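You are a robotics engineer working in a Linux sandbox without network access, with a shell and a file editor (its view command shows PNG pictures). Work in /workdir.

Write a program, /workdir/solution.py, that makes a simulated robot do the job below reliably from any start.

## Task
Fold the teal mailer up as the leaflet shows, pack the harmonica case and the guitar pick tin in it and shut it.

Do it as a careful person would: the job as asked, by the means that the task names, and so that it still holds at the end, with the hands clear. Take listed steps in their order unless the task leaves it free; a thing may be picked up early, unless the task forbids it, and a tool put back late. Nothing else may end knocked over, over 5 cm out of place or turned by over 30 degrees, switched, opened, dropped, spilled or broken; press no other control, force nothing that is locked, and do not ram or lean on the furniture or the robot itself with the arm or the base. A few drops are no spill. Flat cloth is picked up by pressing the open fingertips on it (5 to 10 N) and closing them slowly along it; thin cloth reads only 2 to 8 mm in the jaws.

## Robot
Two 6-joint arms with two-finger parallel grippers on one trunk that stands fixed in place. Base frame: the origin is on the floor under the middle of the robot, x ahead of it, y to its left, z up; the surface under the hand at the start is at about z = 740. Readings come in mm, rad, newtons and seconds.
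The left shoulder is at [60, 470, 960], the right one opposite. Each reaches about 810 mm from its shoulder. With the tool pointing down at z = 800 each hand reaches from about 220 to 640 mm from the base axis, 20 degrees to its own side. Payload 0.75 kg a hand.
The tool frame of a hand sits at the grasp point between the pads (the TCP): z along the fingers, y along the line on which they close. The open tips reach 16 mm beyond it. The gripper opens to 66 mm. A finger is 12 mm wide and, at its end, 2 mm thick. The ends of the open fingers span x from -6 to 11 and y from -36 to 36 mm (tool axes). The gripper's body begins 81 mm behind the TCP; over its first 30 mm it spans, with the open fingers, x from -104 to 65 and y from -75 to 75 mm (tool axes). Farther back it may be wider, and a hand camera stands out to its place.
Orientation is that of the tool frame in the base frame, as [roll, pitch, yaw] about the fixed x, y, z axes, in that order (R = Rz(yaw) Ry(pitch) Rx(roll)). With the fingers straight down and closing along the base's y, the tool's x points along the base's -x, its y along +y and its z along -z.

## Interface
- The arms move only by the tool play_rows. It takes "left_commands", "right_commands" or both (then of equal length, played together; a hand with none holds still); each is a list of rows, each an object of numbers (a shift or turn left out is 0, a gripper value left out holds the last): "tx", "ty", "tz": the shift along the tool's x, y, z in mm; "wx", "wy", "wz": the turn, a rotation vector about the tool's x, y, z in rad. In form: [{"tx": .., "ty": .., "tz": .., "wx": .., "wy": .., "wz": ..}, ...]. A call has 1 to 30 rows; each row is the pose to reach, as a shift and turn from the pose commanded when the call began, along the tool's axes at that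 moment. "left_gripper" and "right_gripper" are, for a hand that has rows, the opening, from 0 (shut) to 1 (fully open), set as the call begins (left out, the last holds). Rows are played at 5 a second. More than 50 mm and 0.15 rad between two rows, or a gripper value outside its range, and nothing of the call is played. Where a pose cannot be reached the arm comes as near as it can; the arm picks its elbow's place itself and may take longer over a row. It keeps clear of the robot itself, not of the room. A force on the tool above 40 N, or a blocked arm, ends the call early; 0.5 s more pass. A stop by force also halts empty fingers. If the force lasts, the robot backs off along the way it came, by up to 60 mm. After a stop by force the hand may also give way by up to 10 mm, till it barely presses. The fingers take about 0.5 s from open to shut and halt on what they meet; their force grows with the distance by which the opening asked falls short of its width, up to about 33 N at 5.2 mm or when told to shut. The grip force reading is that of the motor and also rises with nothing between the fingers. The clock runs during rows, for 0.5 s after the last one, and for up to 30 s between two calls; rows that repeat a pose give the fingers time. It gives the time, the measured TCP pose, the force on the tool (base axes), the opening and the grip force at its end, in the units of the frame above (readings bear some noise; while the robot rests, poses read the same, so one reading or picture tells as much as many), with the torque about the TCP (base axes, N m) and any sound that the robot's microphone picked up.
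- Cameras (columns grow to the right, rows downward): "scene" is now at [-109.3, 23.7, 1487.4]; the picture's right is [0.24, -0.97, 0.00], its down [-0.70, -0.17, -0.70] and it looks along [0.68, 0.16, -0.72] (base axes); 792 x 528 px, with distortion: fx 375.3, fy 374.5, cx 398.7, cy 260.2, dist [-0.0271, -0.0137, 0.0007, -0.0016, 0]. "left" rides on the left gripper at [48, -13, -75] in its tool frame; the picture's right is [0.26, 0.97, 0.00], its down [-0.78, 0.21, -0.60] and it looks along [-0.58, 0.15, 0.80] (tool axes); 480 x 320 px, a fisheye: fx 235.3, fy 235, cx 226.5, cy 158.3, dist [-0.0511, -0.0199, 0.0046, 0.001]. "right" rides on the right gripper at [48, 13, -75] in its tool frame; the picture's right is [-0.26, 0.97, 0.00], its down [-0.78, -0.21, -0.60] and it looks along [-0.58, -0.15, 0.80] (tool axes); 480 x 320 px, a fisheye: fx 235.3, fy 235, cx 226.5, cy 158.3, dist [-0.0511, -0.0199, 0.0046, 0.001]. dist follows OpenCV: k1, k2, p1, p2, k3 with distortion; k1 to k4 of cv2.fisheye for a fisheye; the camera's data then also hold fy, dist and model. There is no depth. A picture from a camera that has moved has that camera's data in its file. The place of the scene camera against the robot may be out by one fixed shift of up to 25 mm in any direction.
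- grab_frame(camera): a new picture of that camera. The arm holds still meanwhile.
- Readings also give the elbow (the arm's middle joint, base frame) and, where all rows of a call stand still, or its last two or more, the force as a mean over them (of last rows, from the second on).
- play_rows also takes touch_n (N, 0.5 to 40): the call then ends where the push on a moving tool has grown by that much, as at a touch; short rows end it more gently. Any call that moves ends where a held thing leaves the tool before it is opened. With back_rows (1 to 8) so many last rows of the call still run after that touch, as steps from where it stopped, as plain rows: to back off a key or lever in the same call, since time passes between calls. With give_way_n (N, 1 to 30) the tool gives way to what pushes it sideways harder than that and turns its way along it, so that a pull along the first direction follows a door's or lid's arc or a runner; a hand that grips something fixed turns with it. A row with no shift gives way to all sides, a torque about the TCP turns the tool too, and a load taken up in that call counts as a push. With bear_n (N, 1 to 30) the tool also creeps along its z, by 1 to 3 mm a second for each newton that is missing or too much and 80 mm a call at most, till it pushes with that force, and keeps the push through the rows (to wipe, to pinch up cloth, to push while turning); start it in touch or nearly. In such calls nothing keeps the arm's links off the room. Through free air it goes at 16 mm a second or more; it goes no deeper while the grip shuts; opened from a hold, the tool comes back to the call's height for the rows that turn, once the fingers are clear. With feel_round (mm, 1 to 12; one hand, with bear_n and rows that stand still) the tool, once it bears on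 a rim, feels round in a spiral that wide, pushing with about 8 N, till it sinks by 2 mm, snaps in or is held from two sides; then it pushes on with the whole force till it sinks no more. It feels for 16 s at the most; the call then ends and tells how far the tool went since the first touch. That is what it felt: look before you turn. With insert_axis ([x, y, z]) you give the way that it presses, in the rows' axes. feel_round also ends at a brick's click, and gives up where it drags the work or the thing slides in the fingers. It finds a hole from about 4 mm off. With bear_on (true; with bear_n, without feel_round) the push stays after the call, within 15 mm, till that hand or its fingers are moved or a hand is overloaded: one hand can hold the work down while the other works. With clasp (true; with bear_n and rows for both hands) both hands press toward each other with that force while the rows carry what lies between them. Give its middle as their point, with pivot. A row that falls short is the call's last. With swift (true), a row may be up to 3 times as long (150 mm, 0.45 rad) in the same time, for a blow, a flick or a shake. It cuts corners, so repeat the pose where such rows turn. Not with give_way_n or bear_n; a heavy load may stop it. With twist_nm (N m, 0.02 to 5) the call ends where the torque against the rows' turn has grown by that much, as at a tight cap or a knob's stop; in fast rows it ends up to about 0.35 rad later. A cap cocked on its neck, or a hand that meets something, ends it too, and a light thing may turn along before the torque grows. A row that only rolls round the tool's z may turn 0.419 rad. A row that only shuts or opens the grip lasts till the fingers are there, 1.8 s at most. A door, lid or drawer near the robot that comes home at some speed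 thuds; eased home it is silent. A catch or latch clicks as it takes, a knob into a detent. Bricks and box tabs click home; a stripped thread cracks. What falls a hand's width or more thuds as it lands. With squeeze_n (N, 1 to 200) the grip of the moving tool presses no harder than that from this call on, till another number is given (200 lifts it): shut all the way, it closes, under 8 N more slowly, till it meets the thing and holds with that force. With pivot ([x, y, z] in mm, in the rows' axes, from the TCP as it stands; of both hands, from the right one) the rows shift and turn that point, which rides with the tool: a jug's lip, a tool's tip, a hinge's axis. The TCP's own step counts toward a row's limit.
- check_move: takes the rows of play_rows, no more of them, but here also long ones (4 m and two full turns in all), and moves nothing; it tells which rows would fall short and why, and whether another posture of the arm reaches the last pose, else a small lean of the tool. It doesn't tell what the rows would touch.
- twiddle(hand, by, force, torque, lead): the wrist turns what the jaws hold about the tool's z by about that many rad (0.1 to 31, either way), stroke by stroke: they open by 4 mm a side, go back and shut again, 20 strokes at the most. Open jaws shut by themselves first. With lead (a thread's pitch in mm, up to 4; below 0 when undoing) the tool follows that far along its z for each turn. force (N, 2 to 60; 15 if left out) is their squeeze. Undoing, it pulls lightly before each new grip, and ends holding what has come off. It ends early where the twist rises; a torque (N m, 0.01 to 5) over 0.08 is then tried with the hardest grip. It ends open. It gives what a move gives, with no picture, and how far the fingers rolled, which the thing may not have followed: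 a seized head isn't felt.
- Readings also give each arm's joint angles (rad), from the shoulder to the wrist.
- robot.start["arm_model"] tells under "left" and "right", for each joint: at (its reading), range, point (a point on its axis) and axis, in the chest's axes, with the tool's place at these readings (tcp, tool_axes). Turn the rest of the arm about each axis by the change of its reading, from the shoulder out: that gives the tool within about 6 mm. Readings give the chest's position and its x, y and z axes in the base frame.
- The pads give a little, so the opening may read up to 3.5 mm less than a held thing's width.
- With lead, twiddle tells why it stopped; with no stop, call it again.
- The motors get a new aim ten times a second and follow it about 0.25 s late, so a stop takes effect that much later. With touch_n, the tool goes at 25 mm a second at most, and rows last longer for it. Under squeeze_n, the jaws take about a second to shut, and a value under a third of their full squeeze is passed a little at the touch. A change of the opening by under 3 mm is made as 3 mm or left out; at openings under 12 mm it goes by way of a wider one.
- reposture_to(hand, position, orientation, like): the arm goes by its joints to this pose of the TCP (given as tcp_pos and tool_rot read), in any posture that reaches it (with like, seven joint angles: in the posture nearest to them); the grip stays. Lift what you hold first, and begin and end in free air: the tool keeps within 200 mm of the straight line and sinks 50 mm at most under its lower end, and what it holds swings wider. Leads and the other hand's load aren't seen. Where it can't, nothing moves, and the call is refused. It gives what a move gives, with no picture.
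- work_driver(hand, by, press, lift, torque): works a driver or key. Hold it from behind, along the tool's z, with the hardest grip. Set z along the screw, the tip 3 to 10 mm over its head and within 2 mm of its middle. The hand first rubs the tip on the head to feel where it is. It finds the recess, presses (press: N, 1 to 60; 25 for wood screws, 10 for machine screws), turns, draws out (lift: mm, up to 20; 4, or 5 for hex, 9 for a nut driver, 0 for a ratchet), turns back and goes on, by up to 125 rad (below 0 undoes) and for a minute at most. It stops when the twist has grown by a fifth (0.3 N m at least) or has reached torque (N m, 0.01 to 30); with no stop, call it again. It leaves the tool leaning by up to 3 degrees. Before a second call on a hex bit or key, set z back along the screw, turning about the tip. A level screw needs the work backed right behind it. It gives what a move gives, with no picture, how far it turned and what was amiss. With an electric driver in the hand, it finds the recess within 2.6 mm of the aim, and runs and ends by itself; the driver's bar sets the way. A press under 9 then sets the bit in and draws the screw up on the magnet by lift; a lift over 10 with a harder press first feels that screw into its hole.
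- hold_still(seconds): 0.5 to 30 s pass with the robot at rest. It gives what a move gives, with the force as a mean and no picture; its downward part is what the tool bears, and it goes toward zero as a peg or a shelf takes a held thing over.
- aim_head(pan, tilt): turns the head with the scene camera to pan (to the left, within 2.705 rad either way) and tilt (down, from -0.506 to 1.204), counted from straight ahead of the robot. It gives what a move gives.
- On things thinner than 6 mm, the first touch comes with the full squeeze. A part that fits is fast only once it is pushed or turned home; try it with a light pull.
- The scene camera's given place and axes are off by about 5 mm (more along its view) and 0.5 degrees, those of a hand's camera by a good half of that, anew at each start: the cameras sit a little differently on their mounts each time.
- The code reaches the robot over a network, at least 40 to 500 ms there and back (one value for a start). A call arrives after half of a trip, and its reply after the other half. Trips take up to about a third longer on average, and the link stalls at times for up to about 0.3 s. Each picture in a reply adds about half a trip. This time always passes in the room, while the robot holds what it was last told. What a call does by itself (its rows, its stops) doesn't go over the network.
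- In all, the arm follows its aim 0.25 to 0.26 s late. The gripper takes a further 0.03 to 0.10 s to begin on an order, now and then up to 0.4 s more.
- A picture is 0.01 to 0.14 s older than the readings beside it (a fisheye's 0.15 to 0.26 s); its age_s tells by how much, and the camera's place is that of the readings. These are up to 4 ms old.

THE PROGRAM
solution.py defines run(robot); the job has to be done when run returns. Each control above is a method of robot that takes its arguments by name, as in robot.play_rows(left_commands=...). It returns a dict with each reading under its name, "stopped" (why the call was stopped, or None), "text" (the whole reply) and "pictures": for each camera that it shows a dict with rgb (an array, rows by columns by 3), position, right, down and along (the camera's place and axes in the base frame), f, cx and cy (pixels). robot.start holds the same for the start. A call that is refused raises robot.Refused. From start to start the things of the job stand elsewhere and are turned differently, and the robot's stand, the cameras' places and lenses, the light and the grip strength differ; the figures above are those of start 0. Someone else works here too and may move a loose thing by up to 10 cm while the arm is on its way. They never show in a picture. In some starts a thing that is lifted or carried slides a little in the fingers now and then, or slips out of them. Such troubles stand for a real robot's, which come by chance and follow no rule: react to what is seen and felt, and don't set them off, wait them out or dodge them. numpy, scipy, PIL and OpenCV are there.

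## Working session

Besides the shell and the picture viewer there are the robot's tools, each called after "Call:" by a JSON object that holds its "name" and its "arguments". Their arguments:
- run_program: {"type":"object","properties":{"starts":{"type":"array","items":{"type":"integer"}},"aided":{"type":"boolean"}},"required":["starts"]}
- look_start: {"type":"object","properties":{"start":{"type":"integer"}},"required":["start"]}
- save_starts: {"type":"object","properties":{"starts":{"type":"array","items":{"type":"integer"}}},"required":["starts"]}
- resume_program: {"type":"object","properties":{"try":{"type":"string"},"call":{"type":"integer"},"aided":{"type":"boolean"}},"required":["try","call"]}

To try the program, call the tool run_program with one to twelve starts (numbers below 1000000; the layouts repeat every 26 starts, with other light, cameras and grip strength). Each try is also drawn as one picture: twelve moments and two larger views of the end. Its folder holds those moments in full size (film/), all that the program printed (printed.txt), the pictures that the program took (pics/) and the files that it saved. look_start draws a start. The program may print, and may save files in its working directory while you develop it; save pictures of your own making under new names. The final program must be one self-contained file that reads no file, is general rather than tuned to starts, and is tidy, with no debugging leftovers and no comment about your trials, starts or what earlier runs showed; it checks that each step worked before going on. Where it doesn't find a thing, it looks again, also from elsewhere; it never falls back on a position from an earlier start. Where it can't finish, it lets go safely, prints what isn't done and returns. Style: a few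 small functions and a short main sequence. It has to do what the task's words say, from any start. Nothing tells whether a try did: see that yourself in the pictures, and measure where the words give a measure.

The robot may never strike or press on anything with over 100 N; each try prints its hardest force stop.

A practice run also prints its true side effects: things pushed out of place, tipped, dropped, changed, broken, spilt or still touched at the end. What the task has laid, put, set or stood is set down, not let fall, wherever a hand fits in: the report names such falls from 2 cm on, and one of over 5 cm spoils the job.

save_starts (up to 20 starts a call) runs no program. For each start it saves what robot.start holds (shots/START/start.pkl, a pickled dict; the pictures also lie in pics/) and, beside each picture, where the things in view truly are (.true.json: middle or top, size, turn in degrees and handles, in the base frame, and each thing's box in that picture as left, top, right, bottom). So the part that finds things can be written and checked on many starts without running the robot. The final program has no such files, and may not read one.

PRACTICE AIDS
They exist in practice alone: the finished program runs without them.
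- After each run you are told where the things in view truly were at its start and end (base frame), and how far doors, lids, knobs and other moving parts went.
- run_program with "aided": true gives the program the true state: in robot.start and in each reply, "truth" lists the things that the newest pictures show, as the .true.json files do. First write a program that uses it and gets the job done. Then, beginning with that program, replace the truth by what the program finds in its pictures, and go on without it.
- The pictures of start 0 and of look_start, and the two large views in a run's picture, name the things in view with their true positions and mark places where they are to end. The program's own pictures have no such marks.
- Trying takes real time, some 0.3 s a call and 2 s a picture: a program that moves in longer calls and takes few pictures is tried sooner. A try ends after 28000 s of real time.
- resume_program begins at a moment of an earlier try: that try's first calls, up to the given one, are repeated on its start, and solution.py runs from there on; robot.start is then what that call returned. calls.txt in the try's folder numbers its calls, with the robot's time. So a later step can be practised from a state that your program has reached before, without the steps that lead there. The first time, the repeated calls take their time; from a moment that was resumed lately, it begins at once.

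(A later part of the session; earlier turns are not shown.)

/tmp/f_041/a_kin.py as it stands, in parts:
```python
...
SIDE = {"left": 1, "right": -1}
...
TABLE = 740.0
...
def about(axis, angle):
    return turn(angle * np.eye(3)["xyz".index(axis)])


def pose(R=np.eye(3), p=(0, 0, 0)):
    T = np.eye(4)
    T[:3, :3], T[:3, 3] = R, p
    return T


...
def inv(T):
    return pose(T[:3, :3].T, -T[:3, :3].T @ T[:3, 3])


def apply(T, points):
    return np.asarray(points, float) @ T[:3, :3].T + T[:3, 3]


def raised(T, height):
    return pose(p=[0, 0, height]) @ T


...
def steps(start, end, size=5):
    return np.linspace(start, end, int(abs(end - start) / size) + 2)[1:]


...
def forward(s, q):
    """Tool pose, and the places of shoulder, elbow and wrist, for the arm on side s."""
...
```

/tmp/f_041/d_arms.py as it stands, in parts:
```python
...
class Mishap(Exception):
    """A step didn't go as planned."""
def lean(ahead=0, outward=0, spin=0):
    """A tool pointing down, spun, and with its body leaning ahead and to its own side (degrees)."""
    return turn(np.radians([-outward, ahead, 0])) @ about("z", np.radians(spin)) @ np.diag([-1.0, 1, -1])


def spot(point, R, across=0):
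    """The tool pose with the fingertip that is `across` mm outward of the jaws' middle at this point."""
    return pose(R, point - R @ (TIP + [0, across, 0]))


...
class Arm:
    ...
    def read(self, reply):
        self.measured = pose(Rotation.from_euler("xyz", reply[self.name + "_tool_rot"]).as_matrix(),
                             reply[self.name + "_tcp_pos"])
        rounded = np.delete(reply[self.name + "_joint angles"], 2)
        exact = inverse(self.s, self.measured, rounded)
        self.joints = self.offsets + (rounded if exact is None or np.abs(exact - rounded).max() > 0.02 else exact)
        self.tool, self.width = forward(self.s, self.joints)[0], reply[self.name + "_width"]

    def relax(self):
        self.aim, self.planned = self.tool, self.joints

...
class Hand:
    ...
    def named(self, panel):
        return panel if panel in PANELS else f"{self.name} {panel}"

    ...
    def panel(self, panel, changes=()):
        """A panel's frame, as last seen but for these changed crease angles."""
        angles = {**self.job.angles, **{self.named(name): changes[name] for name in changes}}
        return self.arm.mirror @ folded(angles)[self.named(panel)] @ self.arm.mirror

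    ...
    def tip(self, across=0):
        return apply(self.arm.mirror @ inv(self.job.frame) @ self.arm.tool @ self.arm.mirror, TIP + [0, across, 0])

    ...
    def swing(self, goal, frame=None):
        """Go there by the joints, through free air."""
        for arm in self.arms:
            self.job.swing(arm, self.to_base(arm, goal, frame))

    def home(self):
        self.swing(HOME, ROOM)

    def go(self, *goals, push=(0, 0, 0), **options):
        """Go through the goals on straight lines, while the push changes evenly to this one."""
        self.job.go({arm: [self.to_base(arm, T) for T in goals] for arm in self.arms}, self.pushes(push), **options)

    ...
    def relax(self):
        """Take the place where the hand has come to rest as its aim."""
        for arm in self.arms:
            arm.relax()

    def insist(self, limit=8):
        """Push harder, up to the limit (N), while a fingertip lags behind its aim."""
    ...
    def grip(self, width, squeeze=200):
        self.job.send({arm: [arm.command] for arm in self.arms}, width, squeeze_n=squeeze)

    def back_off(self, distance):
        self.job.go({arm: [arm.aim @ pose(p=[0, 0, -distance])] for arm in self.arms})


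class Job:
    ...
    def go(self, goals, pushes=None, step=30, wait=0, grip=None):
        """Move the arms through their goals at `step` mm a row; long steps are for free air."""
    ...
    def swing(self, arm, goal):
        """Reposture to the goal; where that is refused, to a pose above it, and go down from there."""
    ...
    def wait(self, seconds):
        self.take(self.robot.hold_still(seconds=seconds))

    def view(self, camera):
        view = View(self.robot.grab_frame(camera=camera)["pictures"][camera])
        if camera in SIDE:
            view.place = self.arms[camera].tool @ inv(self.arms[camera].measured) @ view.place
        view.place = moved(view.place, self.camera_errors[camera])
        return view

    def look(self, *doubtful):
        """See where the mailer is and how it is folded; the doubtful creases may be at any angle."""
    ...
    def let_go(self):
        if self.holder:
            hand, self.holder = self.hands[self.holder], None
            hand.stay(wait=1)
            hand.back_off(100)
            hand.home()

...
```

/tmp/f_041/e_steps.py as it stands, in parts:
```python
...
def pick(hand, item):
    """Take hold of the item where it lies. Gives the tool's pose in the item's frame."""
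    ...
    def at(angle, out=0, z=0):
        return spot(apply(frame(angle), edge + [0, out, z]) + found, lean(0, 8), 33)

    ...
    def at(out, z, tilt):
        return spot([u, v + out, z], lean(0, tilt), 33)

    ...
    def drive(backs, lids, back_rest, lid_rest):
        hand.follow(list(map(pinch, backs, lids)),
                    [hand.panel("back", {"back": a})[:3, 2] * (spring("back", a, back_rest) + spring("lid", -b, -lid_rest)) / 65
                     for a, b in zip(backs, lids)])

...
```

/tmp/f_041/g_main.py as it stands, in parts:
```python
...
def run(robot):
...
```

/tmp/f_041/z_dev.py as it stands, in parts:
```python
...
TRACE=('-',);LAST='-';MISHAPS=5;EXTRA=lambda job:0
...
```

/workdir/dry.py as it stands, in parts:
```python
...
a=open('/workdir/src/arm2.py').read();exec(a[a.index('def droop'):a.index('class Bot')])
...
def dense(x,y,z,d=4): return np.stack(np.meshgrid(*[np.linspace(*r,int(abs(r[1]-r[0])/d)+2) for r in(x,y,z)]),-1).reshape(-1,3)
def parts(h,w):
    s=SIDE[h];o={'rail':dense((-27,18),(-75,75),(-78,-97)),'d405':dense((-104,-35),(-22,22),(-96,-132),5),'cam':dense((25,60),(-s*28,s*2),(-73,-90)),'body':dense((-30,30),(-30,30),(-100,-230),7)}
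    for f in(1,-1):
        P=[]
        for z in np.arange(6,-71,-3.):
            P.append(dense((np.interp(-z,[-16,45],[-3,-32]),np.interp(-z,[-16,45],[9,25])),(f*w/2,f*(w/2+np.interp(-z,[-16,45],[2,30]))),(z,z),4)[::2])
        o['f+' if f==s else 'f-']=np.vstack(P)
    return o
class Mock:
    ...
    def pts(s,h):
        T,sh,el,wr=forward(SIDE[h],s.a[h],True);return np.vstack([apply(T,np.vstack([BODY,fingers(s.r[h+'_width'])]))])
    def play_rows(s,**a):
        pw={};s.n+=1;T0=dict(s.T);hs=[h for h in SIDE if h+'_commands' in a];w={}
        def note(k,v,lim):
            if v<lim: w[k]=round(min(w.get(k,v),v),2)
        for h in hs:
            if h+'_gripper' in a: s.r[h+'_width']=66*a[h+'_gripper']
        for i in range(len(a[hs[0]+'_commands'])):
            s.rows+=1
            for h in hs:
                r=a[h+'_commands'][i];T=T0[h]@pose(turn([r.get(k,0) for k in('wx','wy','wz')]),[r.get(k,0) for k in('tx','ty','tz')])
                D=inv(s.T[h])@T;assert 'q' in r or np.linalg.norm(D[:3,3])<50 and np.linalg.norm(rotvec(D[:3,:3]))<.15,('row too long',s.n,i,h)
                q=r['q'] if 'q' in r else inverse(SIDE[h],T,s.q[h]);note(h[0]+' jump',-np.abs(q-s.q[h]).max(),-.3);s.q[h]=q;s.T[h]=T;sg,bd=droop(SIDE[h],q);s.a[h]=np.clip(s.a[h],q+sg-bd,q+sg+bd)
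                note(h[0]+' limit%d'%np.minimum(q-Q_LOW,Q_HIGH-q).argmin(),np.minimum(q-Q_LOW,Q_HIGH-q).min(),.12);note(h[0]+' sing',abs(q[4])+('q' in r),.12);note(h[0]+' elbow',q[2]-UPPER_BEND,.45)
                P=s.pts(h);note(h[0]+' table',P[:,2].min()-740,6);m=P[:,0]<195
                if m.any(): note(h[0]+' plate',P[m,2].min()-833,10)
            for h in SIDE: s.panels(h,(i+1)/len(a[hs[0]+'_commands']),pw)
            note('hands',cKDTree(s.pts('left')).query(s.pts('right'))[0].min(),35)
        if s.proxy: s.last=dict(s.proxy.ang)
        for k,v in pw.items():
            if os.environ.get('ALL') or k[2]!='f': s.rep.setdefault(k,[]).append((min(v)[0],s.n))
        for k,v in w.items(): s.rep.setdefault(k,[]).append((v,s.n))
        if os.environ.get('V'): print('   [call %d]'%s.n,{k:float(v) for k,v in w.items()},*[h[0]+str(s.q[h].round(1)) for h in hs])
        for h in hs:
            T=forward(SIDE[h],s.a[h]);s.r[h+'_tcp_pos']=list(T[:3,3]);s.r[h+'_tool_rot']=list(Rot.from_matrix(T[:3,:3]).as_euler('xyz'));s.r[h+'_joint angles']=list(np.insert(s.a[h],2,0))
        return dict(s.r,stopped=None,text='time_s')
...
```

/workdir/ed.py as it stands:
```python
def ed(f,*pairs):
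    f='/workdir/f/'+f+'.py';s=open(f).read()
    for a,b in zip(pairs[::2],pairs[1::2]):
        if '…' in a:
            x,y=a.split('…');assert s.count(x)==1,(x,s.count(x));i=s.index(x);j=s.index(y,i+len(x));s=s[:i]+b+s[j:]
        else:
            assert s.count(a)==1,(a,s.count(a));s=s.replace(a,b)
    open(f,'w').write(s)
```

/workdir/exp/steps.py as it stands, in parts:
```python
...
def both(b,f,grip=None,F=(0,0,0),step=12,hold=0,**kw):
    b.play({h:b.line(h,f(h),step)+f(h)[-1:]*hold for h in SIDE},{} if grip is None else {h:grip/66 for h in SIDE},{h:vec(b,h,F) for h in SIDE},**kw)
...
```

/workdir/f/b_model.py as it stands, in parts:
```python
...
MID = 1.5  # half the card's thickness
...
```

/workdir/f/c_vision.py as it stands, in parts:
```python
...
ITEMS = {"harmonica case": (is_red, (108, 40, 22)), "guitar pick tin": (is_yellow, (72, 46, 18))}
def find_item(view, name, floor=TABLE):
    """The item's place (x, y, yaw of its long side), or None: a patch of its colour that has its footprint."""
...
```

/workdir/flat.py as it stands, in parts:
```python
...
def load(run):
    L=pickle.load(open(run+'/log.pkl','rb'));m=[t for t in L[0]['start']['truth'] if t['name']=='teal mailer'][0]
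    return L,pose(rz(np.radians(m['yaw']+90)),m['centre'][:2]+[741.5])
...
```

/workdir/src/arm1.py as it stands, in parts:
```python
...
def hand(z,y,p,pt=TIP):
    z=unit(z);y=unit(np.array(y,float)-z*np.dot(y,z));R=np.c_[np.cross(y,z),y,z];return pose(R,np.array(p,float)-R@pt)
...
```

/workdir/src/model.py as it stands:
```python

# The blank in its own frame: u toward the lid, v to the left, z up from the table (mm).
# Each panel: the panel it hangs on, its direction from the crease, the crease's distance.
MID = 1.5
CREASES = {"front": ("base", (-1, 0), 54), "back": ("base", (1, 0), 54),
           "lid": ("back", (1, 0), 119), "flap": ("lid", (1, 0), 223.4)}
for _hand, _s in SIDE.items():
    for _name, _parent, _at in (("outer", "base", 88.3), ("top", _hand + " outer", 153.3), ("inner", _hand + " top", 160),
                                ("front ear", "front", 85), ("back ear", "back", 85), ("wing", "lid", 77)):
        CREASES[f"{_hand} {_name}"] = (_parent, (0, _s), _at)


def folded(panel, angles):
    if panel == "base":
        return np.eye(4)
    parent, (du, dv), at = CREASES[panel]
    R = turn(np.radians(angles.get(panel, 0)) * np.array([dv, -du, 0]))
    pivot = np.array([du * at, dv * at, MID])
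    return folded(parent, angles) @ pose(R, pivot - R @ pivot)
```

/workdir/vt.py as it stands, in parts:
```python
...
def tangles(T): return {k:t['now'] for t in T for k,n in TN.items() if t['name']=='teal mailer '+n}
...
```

```bash
cd /workdir && python3 - <<'E'
s=open('dry.py').read()
s=s.replace("""            note('hands',cKDTree(s.pts('left')).query(s.pts('right'))[0].min(),35)
""","""            if cKDTree(s.pts('left')).query(s.pts('right'))[0].min()<60:
                PP={h:{k:apply(forward(SIDE[h],s.a[h]),P[::3]) for k,P in parts(h,s.r[h+'_width']).items()} for h in SIDE}
                for k,P in PP['left'].items():
                    tr=cKDTree(P)
                    for k2,Q in PP['right'].items(): note('hands %s-%s'%(k,k2),tr.query(Q,distance_upper_bound=30)[0].min(),28)
""")
s=s.replace("def parts(h,w):","import functools\n@functools.lru_cache(200)\ndef parts(h,w):")
open('dry.py','w').write(s)
E
./build "LAST='fold the side'" && python3 dry2.py 7 | grep hands; ls runs/041_start7/film; ls runs/041_start7 runs/041_start15/film
```

```text
   hands rail-d405: flick:17(24)
   hands f--rail: bend:13(21) bend:16(22)
   hands f+-rail: bend:13(26) bend:16(26)
00_0s.png
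01_39s.png
02_60s.png
03_84s.png
04_121s.png
05_168s.png
06_239s.png
07_278s.png
08_328s.png
09_357s.png
10_402s.png
11_429s.png
runs/041_start15/film:
00_0s.png
01_31s.png
02_64s.png
03_91s.png
04_126s.png
05_167s.png
06_233s.png
07_308s.png
08_362s.png
09_391s.png
10_425s.png
11_447s.png

runs/041_start7:
calls.txt
film
film.png
log.pkl
pics
printed.txt
solution.py
```

```bash
cd /workdir && cat > hist <<'E'
#!/usr/bin/env python3
"./hist RUN crease... : true angle over time"
import sys;sys.path.insert(0,'/workdir')
from vt import *
for r in sorted(glob.glob('/workdir/runs/%s'%(sys.argv[1] if '_' in sys.argv[1] else sys.argv[1]+'*'))):
  L=pickle.load(open(r+'/log.pkl','rb'))
  for k in sys.argv[2:]:
    s='';last=0
    for e in L:
      if e['kind']=='pic' and e['truth']:
        a=tangles(e['truth']).get(k)
        if a is not None and abs(a-last)>.35: s+=' %d:%.1f'%(e['t'],a);last=a
    print(r[14:],k,s)
E
chmod +x hist; ./hist 041 back lid
```

```text
041_start1 back  124:41.6 158:37.6 186:86.9 200:86.2 252:85.5 277:85.1 319:81.0
041_start1 lid  186:-47.2 277:-46.8 319:-38.7 339:-39.2 363:-38.8
041_start15 back  167:37.7 180:37.0 240:44.9 265:87.3 278:86.5 319:85.9 343:84.1 371:82.8 424:81.3 445:80.0
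041_start15 lid  167:-0.6 201:0.9 240:-0.0 265:-48.4 343:-47.3 371:-46.8 424:-40.9 445:-39.8
041_start3 back  190:42.0 227:39.0 255:87.3 269:86.5 322:86.1 361:85.2 390:82.4
041_start3 lid  190:-1.1 255:-49.4 322:-49.0 361:-48.6 390:-40.0 410:-40.4 434:-39.8
041_start7 back  168:42.3 200:39.5 226:87.2 240:86.4 291:85.9 363:81.7 427:81.2
041_start7 lid  168:-1.1 226:-48.3 363:-46.8 427:-39.4
```

```bash
cd /workdir && PANELS=1 ALL=1 python3 dry2.py 7 | grep -vE 'table|jump' | cut -c1-220
```

```text
== start 7 246 calls 3359 rows
   hands rail-d405: flick:17(24)
   l f+/l back ear: get_under:10(0) raise_wall:13(-1) bend:16(-1) slide:19(-1) fold_ear:16(-1) fold_ear:19(-1) fold_ear:21(-1) fold_ear:22(-1) fold_ear:23(-1) fold_ear:24(-1)
   l f+/l wing: bend:16(-1) fold_back:22(-1) fold_back:23(-1) fold_back:31(-1) fold_ear:23(-1) fold_ear:24(-1) fold_ear:26(-1) fold_ear:27(-1)
   l f+/back: bend:16(-1) fold_ear:23(-1) fold_ear:24(-1)
   l f-/l back ear: slide:19(-1) fold_ear:16(-1) fold_ear:26(-1) fold_ear:27(-1)
   l f+/lid: fold_back:22(-1)
   l f+/l front ear: get_under:10(0) raise_wall:13(-1) bend:16(-1) fold_ear:16(-1) fold_ear:26(-1) fold_ear:27(-1)
   l f+/front: bend:16(-1) fold_front:18(0) bend:13(-1) fold_ear:24(0)
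   l cam/front: bend:13(-1) bend:16(3)
   l cam/l front ear: bend:13(-1) bend:16(3)
   hands f--rail: bend:13(21) bend:16(22)
   hands f+-rail: bend:13(26) bend:16(26)
   l f-/front: bend:16(-1) fold_ear:24(-1)
   l rail/l wing: fold_ear:23(5) fold_ear:24(-1) fold_ear:26(-1)
   l f-/l front ear: fold_ear:16(-1) fold_ear:19(-1) fold_ear:21(-1) fold_ear:22(-1) fold_ear:23(-1) fold_ear:24(-1) fold_sides:16(-1)
   r f-/r back ear: fold_ear:16(-1) fold_ear:26(-1) fold_ear:27(-1)
   r f+/r back ear: fold_ear:16(-1) fold_ear:19(-1) fold_ear:21(-1) fold_ear:22(-1) fold_ear:23(-1) fold_ear:24(-1)
   r f+/back: fold_ear:23(-1) fold_ear:24(-1)
   r f+/r wing: fold_ear:23(-1) fold_ear:24(-1) fold_ear:26(-1) fold_ear:27(-1)
   r rail/r wing: fold_ear:23(5) fold_ear:24(-1) fold_ear:26(-1)
   r f+/r front ear: fold_ear:16(-1) fold_ear:26(-1) fold_ear:27(-1)
   r f-/r front ear: fold_ear:16(-1) fold_ear:19(-1) fold_ear:21(-1) fold_ear:22(-1) fold_ear:23(-1) fold_ear:24(-1) fold_sides:16(-1)
   r f-/front: fold_ear:24(-1)
   r f+/front: fold_ear:24(0)
   r f+/r inner: get_under:10(0) raise_side:14(-1) steady:2(-1) fold_sides:11(-1) fold_sides:12(-1) fold_sides:18(-1)
   l f+/l inner: get_under:10(0) raise_side:14(-1) fold_sides:11(-1) fold_sides:12(-1) fold_sides:18(-1)
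   l f-/l inner: fold_sides:11(-1) fold_sides:18(-1)
   r f-/r inner: fold_sides:11(-1) fold_sides:18(-1)
   l f+/l outer: fold_sides:11(-1) fold_sides:12(-1) fold_sides:18(-1)
   l f+/l top: fold_sides:11(-1) fold_sides:12(-1) fold_sides:18(-1)
   r f+/r outer: fold_sides:11(-1) fold_sides:12(-1) fold_sides:18(-1)
   r f+/r top: fold_sides:11(-1) fold_sides:12(-1) fold_sides:18(-1)
   l cam/l inner: fold_sides:11(0) fold_sides:12(-1) fold_sides:18(-1)
   r cam/r inner: fold_sides:11(0) fold_sides:12(-1) fold_sides:18(-1)
   l rail/l inner: fold_sides:12(-1) fold_sides:13(0) fold_sides:14(0) fold_sides:15(-1) fold_sides:16(-1) fold_sides:18(-1)
   r rail/r inner: fold_sides:12(-1) fold_sides:13(0) fold_sides:14(0) fold_sides:15(-1) fold_sides:16(-1) fold_sides:18(-1)
```

View /workdir/runs/041_start1/film.png

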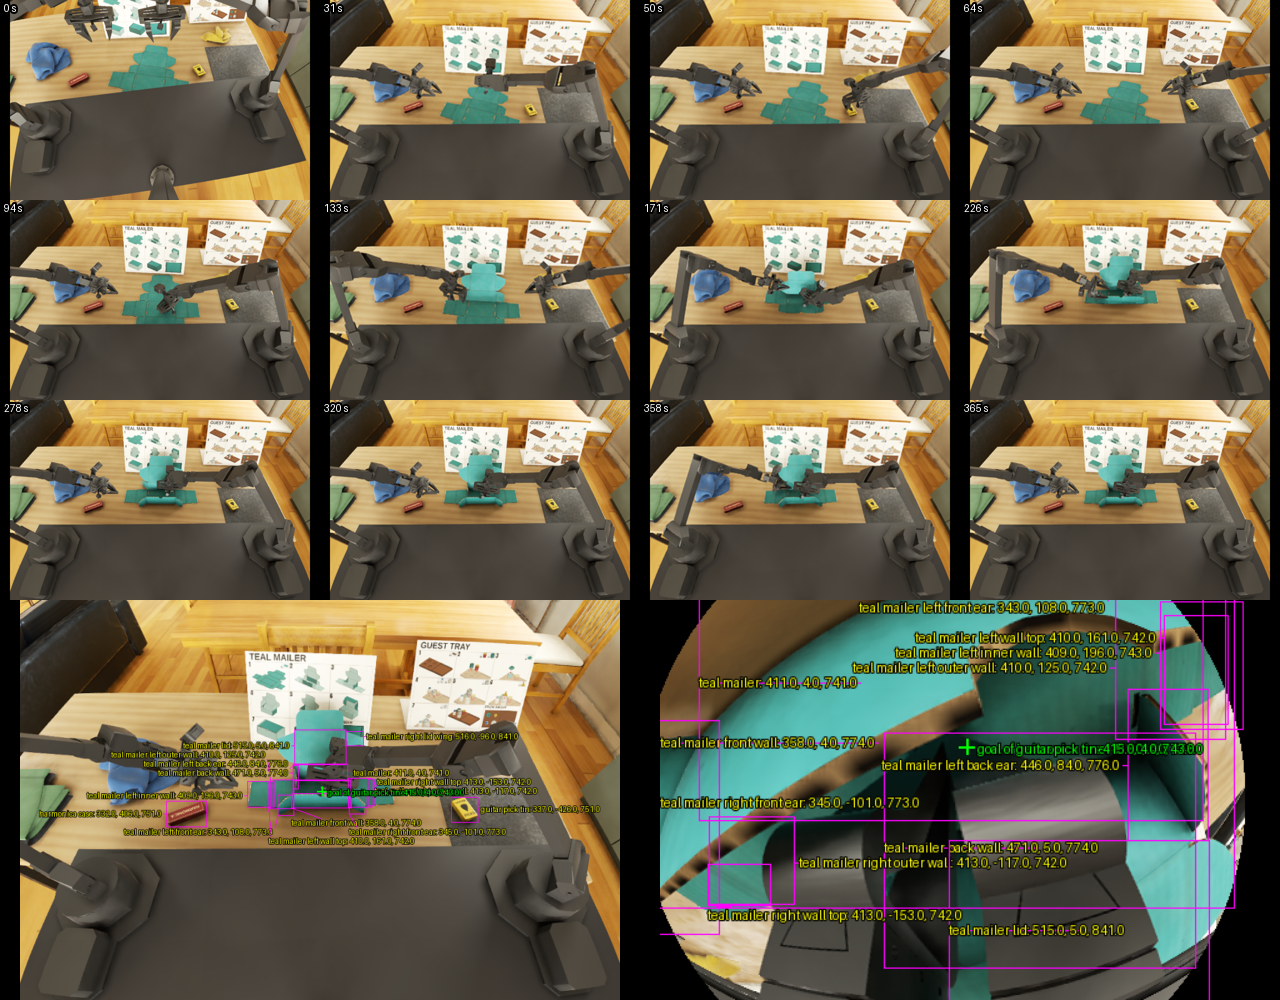

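```bash
cd /workdir && python3 - <<'E'
from ed import ed
ed('d_arms','push=(0, 0, -18)','push=(0, 0, -16)')
ed('e_steps',
'''    """Lift the front or back wall off the table, by way of its ear."""''','''    """Lift the front or back wall off the table by way of its ear, and straighten the ear again."""''',
'''    hand.back_off(75)
    hand.home()
    hand.job.angles[hand.named(ear)] = 8
''','''    hand.back_off(75)
    above, against = (spot(apply(hand.panel(wall), [96 * d, 120, z]), lean(-8 * d, 35)) for z in (35, -20))
    hand.go(raised(above, 40), above, grip=0)
    hand.go(against, push=-1.5 * hand.panel(wall)[:3, 2], step=12, wait=5)
    hand.go(above, raised(above, 50))
    hand.home()
    hand.job.angles[hand.named(ear)] = -4
''',
'''    backs = steps(max(back, 62), 165)
    drive(backs, np.minimum(lid, 78 - backs), back, lid)
''','''    backs = np.r_[steps(max(back, 62), 150), steps(150, 160, 2.5)]
    drive(backs, np.minimum(lid, 74 - backs), back, lid)
''',
'''    backs = steps(165, 93)
    drive(backs, np.interp(backs, [93, 165], [-48, -87]), 93, -48)''','''    backs = steps(160, 93)
    drive(backs, np.interp(backs, [93, 160], [-48, -86]), 93, -48)''',
'''    hand.go(at(-30, 4.5, 6, roll=0), step=9, wait=18, grip=0)
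''','''    for width in (26, 16):
        hand.go(at(-30, width - 3, width), step=9, grip=width)
    hand.go(at(-29, 4.5, 6, roll=0), step=9, wait=16, grip=0)
''',
'''spot([263, v, MID], lean(0, 90))''','''spot([266, v, MID], lean(0, 90, 180))''',
'''    job.angles["lid"], job.angles["flap"] = rest
''','''    hand.insist()
    job.angles["lid"], job.angles["flap"] = rest
''',
'''# The items lie side by side…def tuck_wings''','''# The items lie side by side. The tin goes in at the middle and is pushed to the front; the harmonica case
# goes in behind it, tilted to keep the fingers off the back wall. For each: (u, v) of its front edge, and the tilt.

BEDS = {"guitar pick tin": (-19, -32, 0), "harmonica case": (8, 15, -22)}


def look_inside(hand, item):
    """The item's place (u, v, yaw) in the mailer, or None."""
    hand.swing(spot([0, 25, 125], lean(0, 35, -90)))
    hand.grip(66)
    place = find_item(hand.job.view(hand.name), item, TABLE + 3)
    if place is not None:
        place = np.r_[apply(inv(hand.job.frame), [*place[:2], TABLE])[:2], place[2] - hand.job.place[2]]
        return place if (np.abs(place[:2]) < [40, 65]).all() else None


def pack(hand, item):
    job, arm, (u, v, tilt), width = hand.job, hand.arm, BEDS[item], ITEMS[item][1][1]
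    job.let_go()
    held = pick(hand, item)
    bed = pose(about("y", np.radians(tilt)), [u, v, 5]) @ pose(p=[width / 2, 0, 0])
    T = max((bed @ pose(about("z", yaw)) @ held for yaw in (np.pi / 2, -np.pi / 2)), key=lambda T: arm.s * T[1, 0])
    job.go({arm: [raised(arm.aim, 20), job.frame @ pose(p=[0, 220 * arm.s, 22]) @ T]}, step=20)
    job.look()
    job.go({arm: [raised(arm.aim, 62), job.frame @ pose(p=[tilt, 0, 82]) @ T, job.frame @ pose(p=[tilt / 4, 0, 25]) @ T]}, step=20)
    job.go({arm: [job.frame @ T]}, step=7)
    hand.grip(width + 9)
    hand.back_off(90)
    if look_inside(hand, item) is None:
        raise Mishap(f"the {item} isn't seen in the mailer")
    hand.home()
    job.look()


def push_forward(hand, item):
    """Push the item toward the front wall, leaving room for the tuck flap."""
    width, R = ITEMS[item][1][1], lean(-16, 5)
    u, v, _ = look_inside(hand, item)
    behind = spot([u + width / 2 + 12, hand.arm.s * v, 11], R)
    hand.swing(behind @ pose(p=[0, 0, -90]))
    hand.grip(30)
    hand.go(behind, step=20)
    hand.go(spot([width - 35, hand.arm.s * v, 11], R), step=5)
    hand.go(behind, behind @ pose(p=[0, 0, -90]))
    print(look_inside(hand, item))
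    hand.home()
    hand.job.look()


''')
ed('g_main','''            ("pack the harmonica case"''','''            ("push the pick tin forward", push_forward, right, "guitar pick tin"),
            ("pack the harmonica case"''')
ed('z_dev','''    DEV['step']=name
''','''    global RESUME
    if RESUME:
        if not name.startswith(RESUME['step']): return True
        job.place=np.array(RESUME['place']);job.angles=RESUME['angles'];job.camera_errors={k:np.array(v) for k,v in RESUME['err'].items()}
        for n,arm in job.arms.items(): arm.offsets=np.array(RESUME['offsets'][n])
        DEV['step']='resume';job.wait(.5);job.both.relax();RESUME=None
        for h in job.hands.values():
            if h.tip()[2]<100: h.back_off(100)
            h.home()
        job.look()
    DEV['step']=name
''','''TRACE=('-',);''','''RESUME=None;TRACE=('-',);''')
E
cat > res <<'E'
#!/usr/bin/env python3
"./res RUN 'step prefix' 'settings' : dev build that resumes at the beginning of that step; prints the call number"
import sys,subprocess,re;sys.path.insert(0,'/workdir')
from vt import *
r='/workdir/runs/'+sys.argv[1];L=pickle.load(open(r+'/log.pkl','rb'));i=[e.get('step','').startswith(sys.argv[2]) for e in L].index(True)
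e=[x for x in L[:i] if 'place' in x][-1];err={x['cam']:x['err'].tolist() for x in L[:i] if x['kind']=='pic'}
R=dict(step=sys.argv[4] if len(sys.argv)>4 else sys.argv[2],place=e['place'].tolist(),angles={k:float(v) for k,v in e['angles'].items()},err={k:err[k] for k in['scene',*SIDE]},offsets={n:a['offsets'].tolist() for n,a in e['arms'].items()})
subprocess.run(['/workdir/build','RESUME=%r\n%s'%(R,sys.argv[3])]);print('t',e['t'])
print(*[l[:70] for l in open(r+'/calls.txt') if any(abs(float(x)-e['t'])<.8 for x in re.findall(r'(\d+\.\d+) s',l)[:1])],sep='\n')
E
chmod +x res; head -5 runs/041_start1/calls.txt | cut -c1-200; ./build "" && PANELS=1 ALL=1 ONLY="fold the back,fold the front,fold the tuck,fold the left w,fold the right w,pack,push,tuck,press" python3 dry2.py 7 | cut -c1-200
```

```text
1 1.3 s aim_head
2 3.8 s reposture_to
3 6.2 s reposture_to
4 6.5 s grab_frame
5 8.7 s reposture_to
[  2.4 -27.7   0.8]
The mailer is packed and shut.
== start 7 387 calls 4943 rows
   hands rail-d405: flick:17(24)
   l f+/l back ear: get_under:10(0) raise_wall:13(-1) bend:16(-1) raise_wall:18(-1)
   l table: get_under:10(5) raise_wall:13(4) bend:13(2)
   l f+/l wing: bend:16(-1) fold_back:22(-1) fold_back:23(-1) fold_back:31(-1) drive_flap:13(-1) drive_flap:17(-1) bend:13(-1) drive_flap:9(-1) tuck_wings:20(-1)
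   l f+/back: bend:16(-1)
   l f-/l back ear: raise_wall:18(-1)
   l f+/lid: fold_back:22(-1) drive_flap:13(-1) drive_flap:17(-1) press_lid:5(-1) press_lid:6(-1) press_lid:9(-1)
   l jump: get_under:8(-0.32)
   l f+/l front ear: get_under:10(0) raise_wall:13(-1) bend:16(-1) raise_wall:18(-1)
   l f+/front: bend:16(-1) fold_front:18(0) bend:13(-1)
   l f-/l front ear: raise_wall:18(-1)
   l cam/front: bend:13(-1) bend:16(3)
   l cam/l front ear: bend:13(-1) bend:16(2)
   hands f--rail: bend:13(21) bend:16(22)
   hands f+-rail: bend:13(26) bend:16(26)
   l f-/front: bend:16(-1)
   r f+/back: pack:10(-1)
   r f+/r wing: bend:13(-1) bend:16(-1) tuck_wings:20(-1)
   l limit1: drive_flap:9(0.12) drive_flap:10(0.12) drive_flap:13(0.12)
   l f+/flap: drive_flap:10(-1) drive_flap:13(0) drive_flap:17(0) tuck_flap:14(-1) tuck_flap:16(-1) tuck_flap:18(-1) press_lid:5(-1) press_lid:6(-1) press_lid:9(-1)
   l f-/flap: drive_flap:10(-1) drive_flap:13(-1) drive_flap:17(-1) tuck_flap:14(-1) tuck_flap:16(-1) tuck_flap:18(-1) press_lid:5(-1) press_lid:6(-1) press_lid:9(-1)
   l f-/lid: drive_flap:13(-1) drive_flap:17(-1) press_lid:5(-1) press_lid:6(-1) press_lid:9(-1)
   r f+/lid: pack:10(-1) tuck_flap:9(-1) tuck_flap:11(-1) tuck_flap:12(-1) tuck_flap:14(-1) tuck_flap:16(-1) tuck_flap:18(-1)
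   l f-/l wing: tuck_wings:20(-1) tuck_wings:23(-1)
   r f-/r wing: tuck_wings:20(-1) tuck_wings:23(-1)
```

```bash
cd /workdir && ./build "TRACE=('fold the side','fold the tuck','fold the left w','tuck','press');MISHAPS=2"
```

```text
(no output)
```

Call:
{"name": "run_program", "arguments": {"starts": [1,7,15,3], "aided": true}}

```text
start 1: the program ran to its end; ended at 505 s after 294 calls; force stops 0; side effects: parcel right inner is still touched; picture: runs/042_start1/film.png
truly, at the start (base frame, mm): teal mailer middle [258.0, 12.0, 741.0], turned -107.0 degrees; harmonica case middle [332.0, 406.0, 751.0], turned 26.0 degrees; teal mailer inside top [262.0, 10.0, 743.0], turned -107.0 degrees; guitar pick tin middle [302.0, -288.0, 749.0], turned -73.0 degrees; teal mailer left wall top middle [303.0, 162.0, 741.0], turned to 0.0 degrees (shut 90.0, open 0.0); teal mailer left inner wall middle [313.0, 196.0, 741.0], turned to 0.0 degrees (shut 90.0, open 0.0); teal mailer left outer wall middle [293.0, 127.0, 741.0], turned to -0.0 degrees (shut 90.0, open 0.0); teal mailer right back ear middle [308.0, -117.0, 741.0], turned to 0.0 degrees (shut 90.0, open 0.0); teal mailer right outer wall middle [223.0, -104.0, 741.0], turned to -0.0 degrees (shut 90.0, open 0.0); teal mailer back wall middle [341.0, -13.0, 741.0], turned to -0.0 degrees (shut 90.0, open 0.0); teal mailer right wall top middle [213.0, -139.0, 741.0], turned to 0.0 degrees (shut 90.0, open 0.0); teal mailer left back ear middle [371.0, 91.0, 741.0], turned to 0.0 degrees (shut 90.0, open 0.0); teal mailer left front ear middle [208.0, 140.0, 741.0], turned to -0.0 degrees (shut 90.0, open 0.0); teal mailer right lid wing middle [393.0, -134.0, 741.0], turned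 to 0.0 degrees (shut 90.0, open 0.0); teal mailer right inner wall middle [203.0, -172.0, 741.0], turned to 0.0 degrees (shut 90.0, open 0.0); teal mailer right front ear middle [145.0, -68.0, 741.0], turned to -0.0 degrees (shut 90.0, open 0.0)
truly, at the end (base frame, mm): teal mailer middle [312.0, -60.0, 798.0], turned -78.0 degrees; harmonica case middle [332.0, 406.0, 751.0], turned 26.0 degrees; teal mailer inside top [316.0, -58.0, 800.0], turned -78.0 degrees; guitar pick tin middle [337.0, -425.0, 751.0], turned -72.0 degrees; teal mailer right inner wall middle [345.0, -225.0, 881.0], turned to 17.4 degrees (shut 90.0, open 0.0); teal mailer right wall top middle [341.0, -201.0, 856.0], turned to 1.6 degrees (shut 90.0, open 0.0); teal mailer right outer wall middle [336.0, -171.0, 838.0], turned to 14.0 degrees (shut 90.0, open 0.0); teal mailer right front ear middle [286.0, -137.0, 851.0], turned to 98.4 degrees (shut 90.0, open 0.0); teal mailer right back ear middle [360.0, -119.0, 857.0], turned to 98.9 degrees (shut 90.0, open 0.0); teal mailer left lid wing middle [384.0, 84.0, 871.0], turned to 1.2 degrees (shut 90.0, open 0.0); teal mailer right lid wing middle [426.0, -106.0, 925.0], turned to 1.0 degrees (shut 90.0, open 0.0); teal mailer left inner wall middle [272.0, 122.0, 752.0], turned to 0.8 degrees (shut 90.0, open 0.0); teal mailer front wall middle [248.0, -67.0, 823.0], turned to 75.8 degrees (shut 90.0, open 0.0); teal mailer left wall top middle [279.0, 89.0, 759.0], turned to 1.0 degrees (shut 90.0, open 0.0); teal mailer back wall middle [366.0, -38.0, 834.0], turned to 78.3 degrees (shut 90.0, open 0.0); teal mailer left back ear middle [326.0, 34.0, 813.0], turned to 99.3 degrees (shut 90.0, open 0.0)
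truly, parts that move: teal mailer left wall top turns from 90 (shut) to 0 (open) degrees: 0 at the start, 0 to 1 on the way, 1 at the end; teal mailer left inner wall turns from 90 (shut) to 0 (open) degrees: 0 at the start, 0 to 0.8 on the way, 0.8 at the end; teal mailer left outer wall turns from 90 (shut) to 0 (open) degrees: -0 at the start, -0 to 2.5 on the way, 2.5 at the end; teal mailer right back ear turns from 90 (shut) to 0 (open) degrees: 0 at the start, -77.1 to 172 on the way, 98.9 at the end; teal mailer right outer wall turns from 90 (shut) to 0 (open) degrees: -0 at the start, -0 to 93.2 on the way, 14 at the end; teal mailer back wall turns from 90 (shut) to 0 (open) degrees: -0 at the start, -0 to 160.8 on the way, 78.3 at the end; teal mailer right wall top turns from 90 (shut) to 0 (open) degrees: 0 at the start, 0 to 21.1 on the way, 1.6 at the end; teal mailer left back ear turns from 90 (shut) to 0 (open) degrees: 0 at the start, -77.1 to 172 on the way, 99.3 at the end
fold the back wall: the back stands at 30 degrees
raise the left side: the mailer isn't seen as expected
raise the left side: the mailer isn't seen as expected
raise the left side: the mailer isn't seen as expected
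Not done: raise the left side, fold the side walls, fold the tuck flap, fold the left wing, fold the right wing, pack the pick tin, push the pick tin forward, pack the harmonica case, tuck the wings in, tuck the flap in, press the lid shut

start 7: the program ran to its end; ended at 618 s after 382 calls; force stops 0; side effects: parcel right inner is still touched; picture: runs/042_start7/film.png
truly, at the start (base frame, mm): teal mailer middle [370.0, 9.0, 741.0], turned -58.0 degrees; harmonica case middle [336.0, 350.0, 751.0], turned -66.0 degrees; teal mailer inside top [373.0, 11.0, 743.0], turned -58.0 degrees; guitar pick tin middle [345.0, -268.0, 749.0], turned -44.0 degrees; teal mailer left outer wall middle [306.0, 111.0, 741.0], turned to -0.0 degrees (shut 90.0, open 0.0); teal mailer left wall top middle [286.0, 142.0, 741.0], turned to 0.0 degrees (shut 90.0, open 0.0); teal mailer left back ear middle [384.0, 146.0, 741.0], turned to 0.0 degrees (shut 90.0, open 0.0); teal mailer left inner wall middle [268.0, 172.0, 741.0], turned to 0.0 degrees (shut 90.0, open 0.0); teal mailer right front ear middle [356.0, -128.0, 741.0], turned to -0.0 degrees (shut 90.0, open 0.0); teal mailer front wall middle [297.0, -37.0, 741.0], turned to 0.0 degrees (shut 90.0, open 0.0); teal mailer left front ear middle [240.0, 56.0, 741.0], turned to -0.0 degrees (shut 90.0, open 0.0); teal mailer right outer wall middle [434.0, -93.0, 741.0], turned to -0.0 degrees (shut 90.0, open 0.0); teal mailer left lid wing middle [461.0, 186.0, 741.0], turned to 0.0 degrees (shut 90.0, open 0.0); teal mailer right wall top middle [453.0, -124.0, 741.0], turned to 0.0 degrees (shut 90.0, open 0.0); teal mailer back wall middle [443.0, 55.0, 741.0], turned to -0.0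 degrees (shut 90.0, open 0.0); teal mailer right inner wall middle [472.0, -154.0, 741.0], turned to 0.0 degrees (shut 90.0, open 0.0)
truly, at the end (base frame, mm): teal mailer middle [314.0, -58.0, 798.0], turned -78.0 degrees; harmonica case middle [339.0, 424.0, 751.0], turned -66.0 degrees; teal mailer inside top [318.0, -57.0, 799.0], turned -78.0 degrees; guitar pick tin middle [335.0, -428.0, 751.0], turned -44.0 degrees; teal mailer right inner wall middle [346.0, -224.0, 880.0], turned to 17.1 degrees (shut 90.0, open 0.0); teal mailer right wall top middle [342.0, -200.0, 854.0], turned to 2.2 degrees (shut 90.0, open 0.0); teal mailer right outer wall middle [337.0, -170.0, 837.0], turned to 13.9 degrees (shut 90.0, open 0.0); teal mailer right front ear middle [287.0, -135.0, 850.0], turned to 98.3 degrees (shut 90.0, open 0.0); teal mailer right back ear middle [361.0, -117.0, 856.0], turned to 99.8 degrees (shut 90.0, open 0.0); teal mailer left lid wing middle [389.0, 85.0, 870.0], turned to 1.1 degrees (shut 90.0, open 0.0); teal mailer right lid wing middle [429.0, -106.0, 923.0], turned to 1.2 degrees (shut 90.0, open 0.0); teal mailer left inner wall middle [275.0, 124.0, 752.0], turned to 0.6 degrees (shut 90.0, open 0.0); teal mailer left wall top middle [282.0, 91.0, 759.0], turned to 0.8 degrees (shut 90.0, open 0.0); teal mailer front wall middle [249.0, -65.0, 822.0], turned to 75.6 degrees (shut 90.0, open 0.0); teal mailer back wall middle [368.0, -37.0, 833.0], turned to 77.8 degrees (shut 90.0, open 0.0); teal mailer left back ear middle [329.0, 35.0, 813.0], turned to 99.3 degrees (shut 90.0, open 0.0)
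truly, parts that move: teal mailer left outer wall turns from 90 (shut) to 0 (open) degrees: -0 at the start, -0.3 to 2.1 on the way, 2.1 at the end; teal mailer left wall top turns from 90 (shut) to 0 (open) degrees: 0 at the start, 0 to 0.8 on the way, 0.8 at the end; teal mailer left back ear turns from 90 (shut) to 0 (open) degrees: 0 at the start, -77.2 to 172 on the way, 99.3 at the end; teal mailer left inner wall turns from 90 (shut) to 0 (open) degrees: 0 at the start, 0 to 0.6 on the way, 0.6 at the end; teal mailer right front ear turns from 90 (shut) to 0 (open) degrees: -0 at the start, -65.9 to 172 on the way, 98.3 at the end; teal mailer front wall turns from 90 (shut) to 0 (open) degrees: 0 at the start, 0 to 157.3 on the way, 75.6 at the end; teal mailer left front ear turns from 90 (shut) to 0 (open) degrees: -0 at the start, -65.9 to 172 on the way, 98.3 at the end; teal mailer right outer wall turns from 90 (shut) to 0 (open) degrees: -0 at the start, -0.1 to 93.1 on the way, 13.9 at the end
fold the left front ear: the left front ear stands at -1 degrees
raise the left side: the mailer isn't seen as expected
raise the left side: the mailer isn't seen as expected
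raise the left side: the mailer isn't seen as expected
Not done: raise the left side, fold the side walls, fold the tuck flap, fold the left wing, fold the right wing, pack the pick tin, push the pick tin forward, pack the harmonica case, tuck the wings in, tuck the flap in, press the lid shut

start 15: the program ran to its end; ended at 550 s after 361 calls; force stops 0; side effects: parcel is still touched; picture: runs/042_start15/film.png
truly, at the start (base frame, mm): teal mailer middle [433.0, 105.0, 741.0], turned -53.0 degrees; harmonica case middle [389.0, 384.0, 751.0], turned -47.0 degrees; teal mailer inside top [436.0, 107.0, 743.0], turned -53.0 degrees; guitar pick tin middle [487.0, -266.0, 749.0], turned -118.0 degrees; teal mailer left back ear middle [435.0, 243.0, 741.0], turned to 0.0 degrees (shut 90.0, open 0.0); teal mailer left outer wall middle [360.0, 201.0, 741.0], turned to -0.0 degrees (shut 90.0, open 0.0); teal mailer left wall top middle [338.0, 229.0, 741.0], turned to 0.0 degrees (shut 90.0, open 0.0); teal mailer left lid wing middle [509.0, 289.0, 741.0], turned to 0.0 degrees (shut 90.0, open 0.0); teal mailer left inner wall middle [317.0, 258.0, 741.0], turned to 0.0 degrees (shut 90.0, open 0.0); teal mailer back wall middle [502.0, 157.0, 741.0], turned to -0.0 degrees (shut 90.0, open 0.0); teal mailer lid middle [570.0, 208.0, 741.0], turned to -0.0 degrees (shut 90.0, open 0.0); teal mailer left front ear middle [300.0, 140.0, 741.0], turned to -0.0 degrees (shut 90.0, open 0.0); teal mailer front wall middle [365.0, 52.0, 741.0], turned to 0.0 degrees (shut 90.0, open 0.0); teal mailer tuck flap middle [634.0, 257.0, 741.0], turned to -0.0 degrees (shut 90.0, open 0.0); teal mailer right back ear middle [567.0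, 69.0, 741.0], turned to 0.0 degrees (shut 90.0, open 0.0); teal mailer right front ear middle [431.0, -34.0, 741.0], turned to -0.0 degrees (shut 90.0, open 0.0)
truly, at the end (base frame, mm): teal mailer middle [414.0, 0.0, 741.0], turned -91.0 degrees; harmonica case middle [331.0, 427.0, 751.0], turned -47.0 degrees; teal mailer inside top [418.0, 0.0, 743.0], turned -91.0 degrees; guitar pick tin middle [342.0, -425.0, 751.0], turned -117.0 degrees; teal mailer front wall middle [357.0, 2.0, 774.0], turned to 84.0 degrees (shut 90.0, open 0.0); teal mailer back wall middle [474.0, -1.0, 774.0], turned to 80.0 degrees (shut 90.0, open 0.0); teal mailer left back ear middle [452.0, 80.0, 776.0], turned to 99.3 degrees (shut 90.0, open 0.0); teal mailer left outer wall middle [417.0, 121.0, 742.0], turned to 0.1 degrees (shut 90.0, open 0.0); teal mailer right back ear middle [448.0, -82.0, 776.0], turned to 99.3 degrees (shut 90.0, open 0.0); teal mailer left front ear middle [359.0, 110.0, 772.0], turned to -2.1 degrees (shut 90.0, open 0.0); teal mailer lid middle [520.0, -2.0, 838.0], turned to -41.8 degrees (shut 90.0, open 0.0); teal mailer left wall top middle [418.0, 157.0, 742.0], turned to 0.8 degrees (shut 90.0, open 0.0); teal mailer right outer wall middle [411.0, -121.0, 741.0], turned to 0.0 degrees (shut 90.0, open 0.0); teal mailer right front ear middle [345.0, -105.0, 771.0], turned to -22.1 degrees (shut 90.0, open 0.0); teal mailer left lid wing middle [523.0, 99.0, 838.0], turned to 1.2 degrees (shut 90.0, open 0.0); teal mailer left inner wall middle [419.0, 192.0, 742.0], turned to 0.0 degrees (shut 90.0, open 0.0)
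truly, parts that move: teal mailer left back ear turns from 90 (shut) to 0 (open) degrees: 0 at the start, -77.4 to 172 on the way, 99.3 at the end; teal mailer left outer wall turns from 90 (shut) to 0 (open) degrees: -0 at the start, -0.4 to 0.8 on the way, 0.1 at the end; teal mailer left wall top turns from 90 (shut) to 0 (open) degrees: 0 at the start, 0 to 0.9 on the way, 0.8 at the end; teal mailer left lid wing turns from 90 (shut) to 0 (open) degrees: 0 at the start, 0 to 5.8 on the way, 1.2 at the end; teal mailer left inner wall turns from 90 (shut) to 0 (open) degrees: 0 at the start, 0 to 0 on the way, 0 at the end; teal mailer back wall turns from 90 (shut) to 0 (open) degrees: -0 at the start, -0 to 160.9 on the way, 80 at the end; teal mailer lid turns from 90 (shut) to 0 (open) degrees: -0 at the start, -85.5 to 1.3 on the way, -41.8 at the end; teal mailer left front ear turns from 90 (shut) to 0 (open) degrees: -0 at the start, -68.1 to 33.8 on the way, -2.1 at the end
fold the back wall: the left hand can't reach [583.  74. 811.]
fold the back wall: the left hand can't reach [583.  75. 812.]

start 3: the program ran to its end; ended at 304 s after 186 calls; force stops 0; side effects: parcel is still touched; picture: runs/042_start3/film.png
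truly, at the start (base frame, mm): teal mailer middle [328.0, 12.0, 741.0], turned -75.0 degrees; harmonica case middle [290.0, 334.0, 751.0], turned -75.0 degrees; teal mailer inside top [332.0, 13.0, 743.0], turned -75.0 degrees; guitar pick tin middle [409.0, -323.0, 749.0], turned -116.0 degrees; teal mailer left outer wall middle [297.0, 128.0, 741.0], turned to -0.0 degrees (shut 90.0, open 0.0); teal mailer left wall top middle [287.0, 163.0, 741.0], turned to 0.0 degrees (shut 90.0, open 0.0); teal mailer left back ear middle [382.0, 139.0, 741.0], turned to 0.0 degrees (shut 90.0, open 0.0); teal mailer left inner wall middle [278.0, 197.0, 741.0], turned to 0.0 degrees (shut 90.0, open 0.0); teal mailer left front ear middle [218.0, 94.0, 741.0], turned to -0.0 degrees (shut 90.0, open 0.0); teal mailer back wall middle [412.0, 34.0, 741.0], turned to -0.0 degrees (shut 90.0, open 0.0); teal mailer left lid wing middle [467.0, 154.0, 741.0], turned to 0.0 degrees (shut 90.0, open 0.0); teal mailer right outer wall middle [360.0, -105.0, 741.0], turned to -0.0 degrees (shut 90.0, open 0.0); teal mailer right front ear middle [275.0, -116.0, 741.0], turned to -0.0 degrees (shut 90.0, open 0.0); teal mailer right wall top middle [370.0, -140.0, 741.0], turned to 0.0 degrees (shut 90.0, open 0.0); teal mailer front wall middle [245.0, -11.0, 741.0], turned to 0.0 degrees (shut 90.0, open 0.0); teal mailer right inner wall middle [379.0, -174.0, 741.0], turned to 0.0 degrees (shut 90.0, open 0.0)
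truly, at the end (base frame, mm): teal mailer middle [407.0, 1.0, 741.0], turned -91.0 degrees; harmonica case middle [335.0, 422.0, 751.0], turned -75.0 degrees; teal mailer inside top [411.0, 1.0, 743.0], turned -91.0 degrees; guitar pick tin middle [324.0, -427.0, 751.0], turned -116.0 degrees; teal mailer front wall middle [321.0, 2.0, 742.0], turned to 0.8 degrees (shut 90.0, open 0.0); teal mailer back wall middle [490.0, -1.0, 757.0], turned to 28.6 degrees (shut 90.0, open 0.0); teal mailer right outer wall middle [405.0, -120.0, 742.0], turned to 0.1 degrees (shut 90.0, open 0.0); teal mailer right front ear middle [320.0, -106.0, 742.0], turned to 0.0 degrees (shut 90.0, open 0.0); teal mailer right back ear middle [486.0, -110.0, 756.0], turned to 0.0 degrees (shut 90.0, open 0.0); teal mailer right wall top middle [404.0, -156.0, 742.0], turned to 0.1 degrees (shut 90.0, open 0.0); teal mailer left outer wall middle [410.0, 122.0, 742.0], turned to 0.0 degrees (shut 90.0, open 0.0); teal mailer left back ear middle [489.0, 108.0, 759.0], turned to 8.0 degrees (shut 90.0, open 0.0); teal mailer left front ear middle [324.0, 111.0, 742.0], turned to 0.0 degrees (shut 90.0, open 0.0); teal mailer lid middle [565.0, -3.0, 797.0], turned to -1.0 degrees (shut 90.0, open 0.0); teal mailer right inner wall middle [403.0, -191.0, 742.0], turned to -0.0 degrees (shut 90.0, open 0.0); teal mailer left inner wall middle [411.0, 193.0, 742.0], turned to -0.0 degrees (shut 90.0, open 0.0)
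truly, parts that move: teal mailer left outer wall turns from 90 (shut) to 0 (open) degrees: -0 at the start, -0 to -0 on the way, 0 at the end; teal mailer left wall top turns from 90 (shut) to 0 (open) degrees: 0 at the start, 0 to 0.1 on the way, 0.1 at the end; teal mailer left back ear turns from 90 (shut) to 0 (open) degrees: 0 at the start, -1.6 to 52.3 on the way, 8 at the end; teal mailer left inner wall turns from 90 (shut) to 0 (open) degrees: 0 at the start, 0 to 0 on the way, -0 at the end; teal mailer left front ear turns from 90 (shut) to 0 (open) degrees: -0 at the start, -0 to -0 on the way, 0 at the end; teal mailer back wall turns from 90 (shut) to 0 (open) degrees: -0 at the start, -0 to 88.2 on the way, 28.6 at the end; teal mailer left lid wing turns from 90 (shut) to 0 (open) degrees: 0 at the start, 0 to 0 on the way, 0 at the end; teal mailer right outer wall turns from 90 (shut) to 0 (open) degrees: -0 at the start, -0 to 0.1 on the way, 0.1 at the end
fold the back wall: the back stands at 28 degrees
fold the back wall: the back stands at 28 degrees
```

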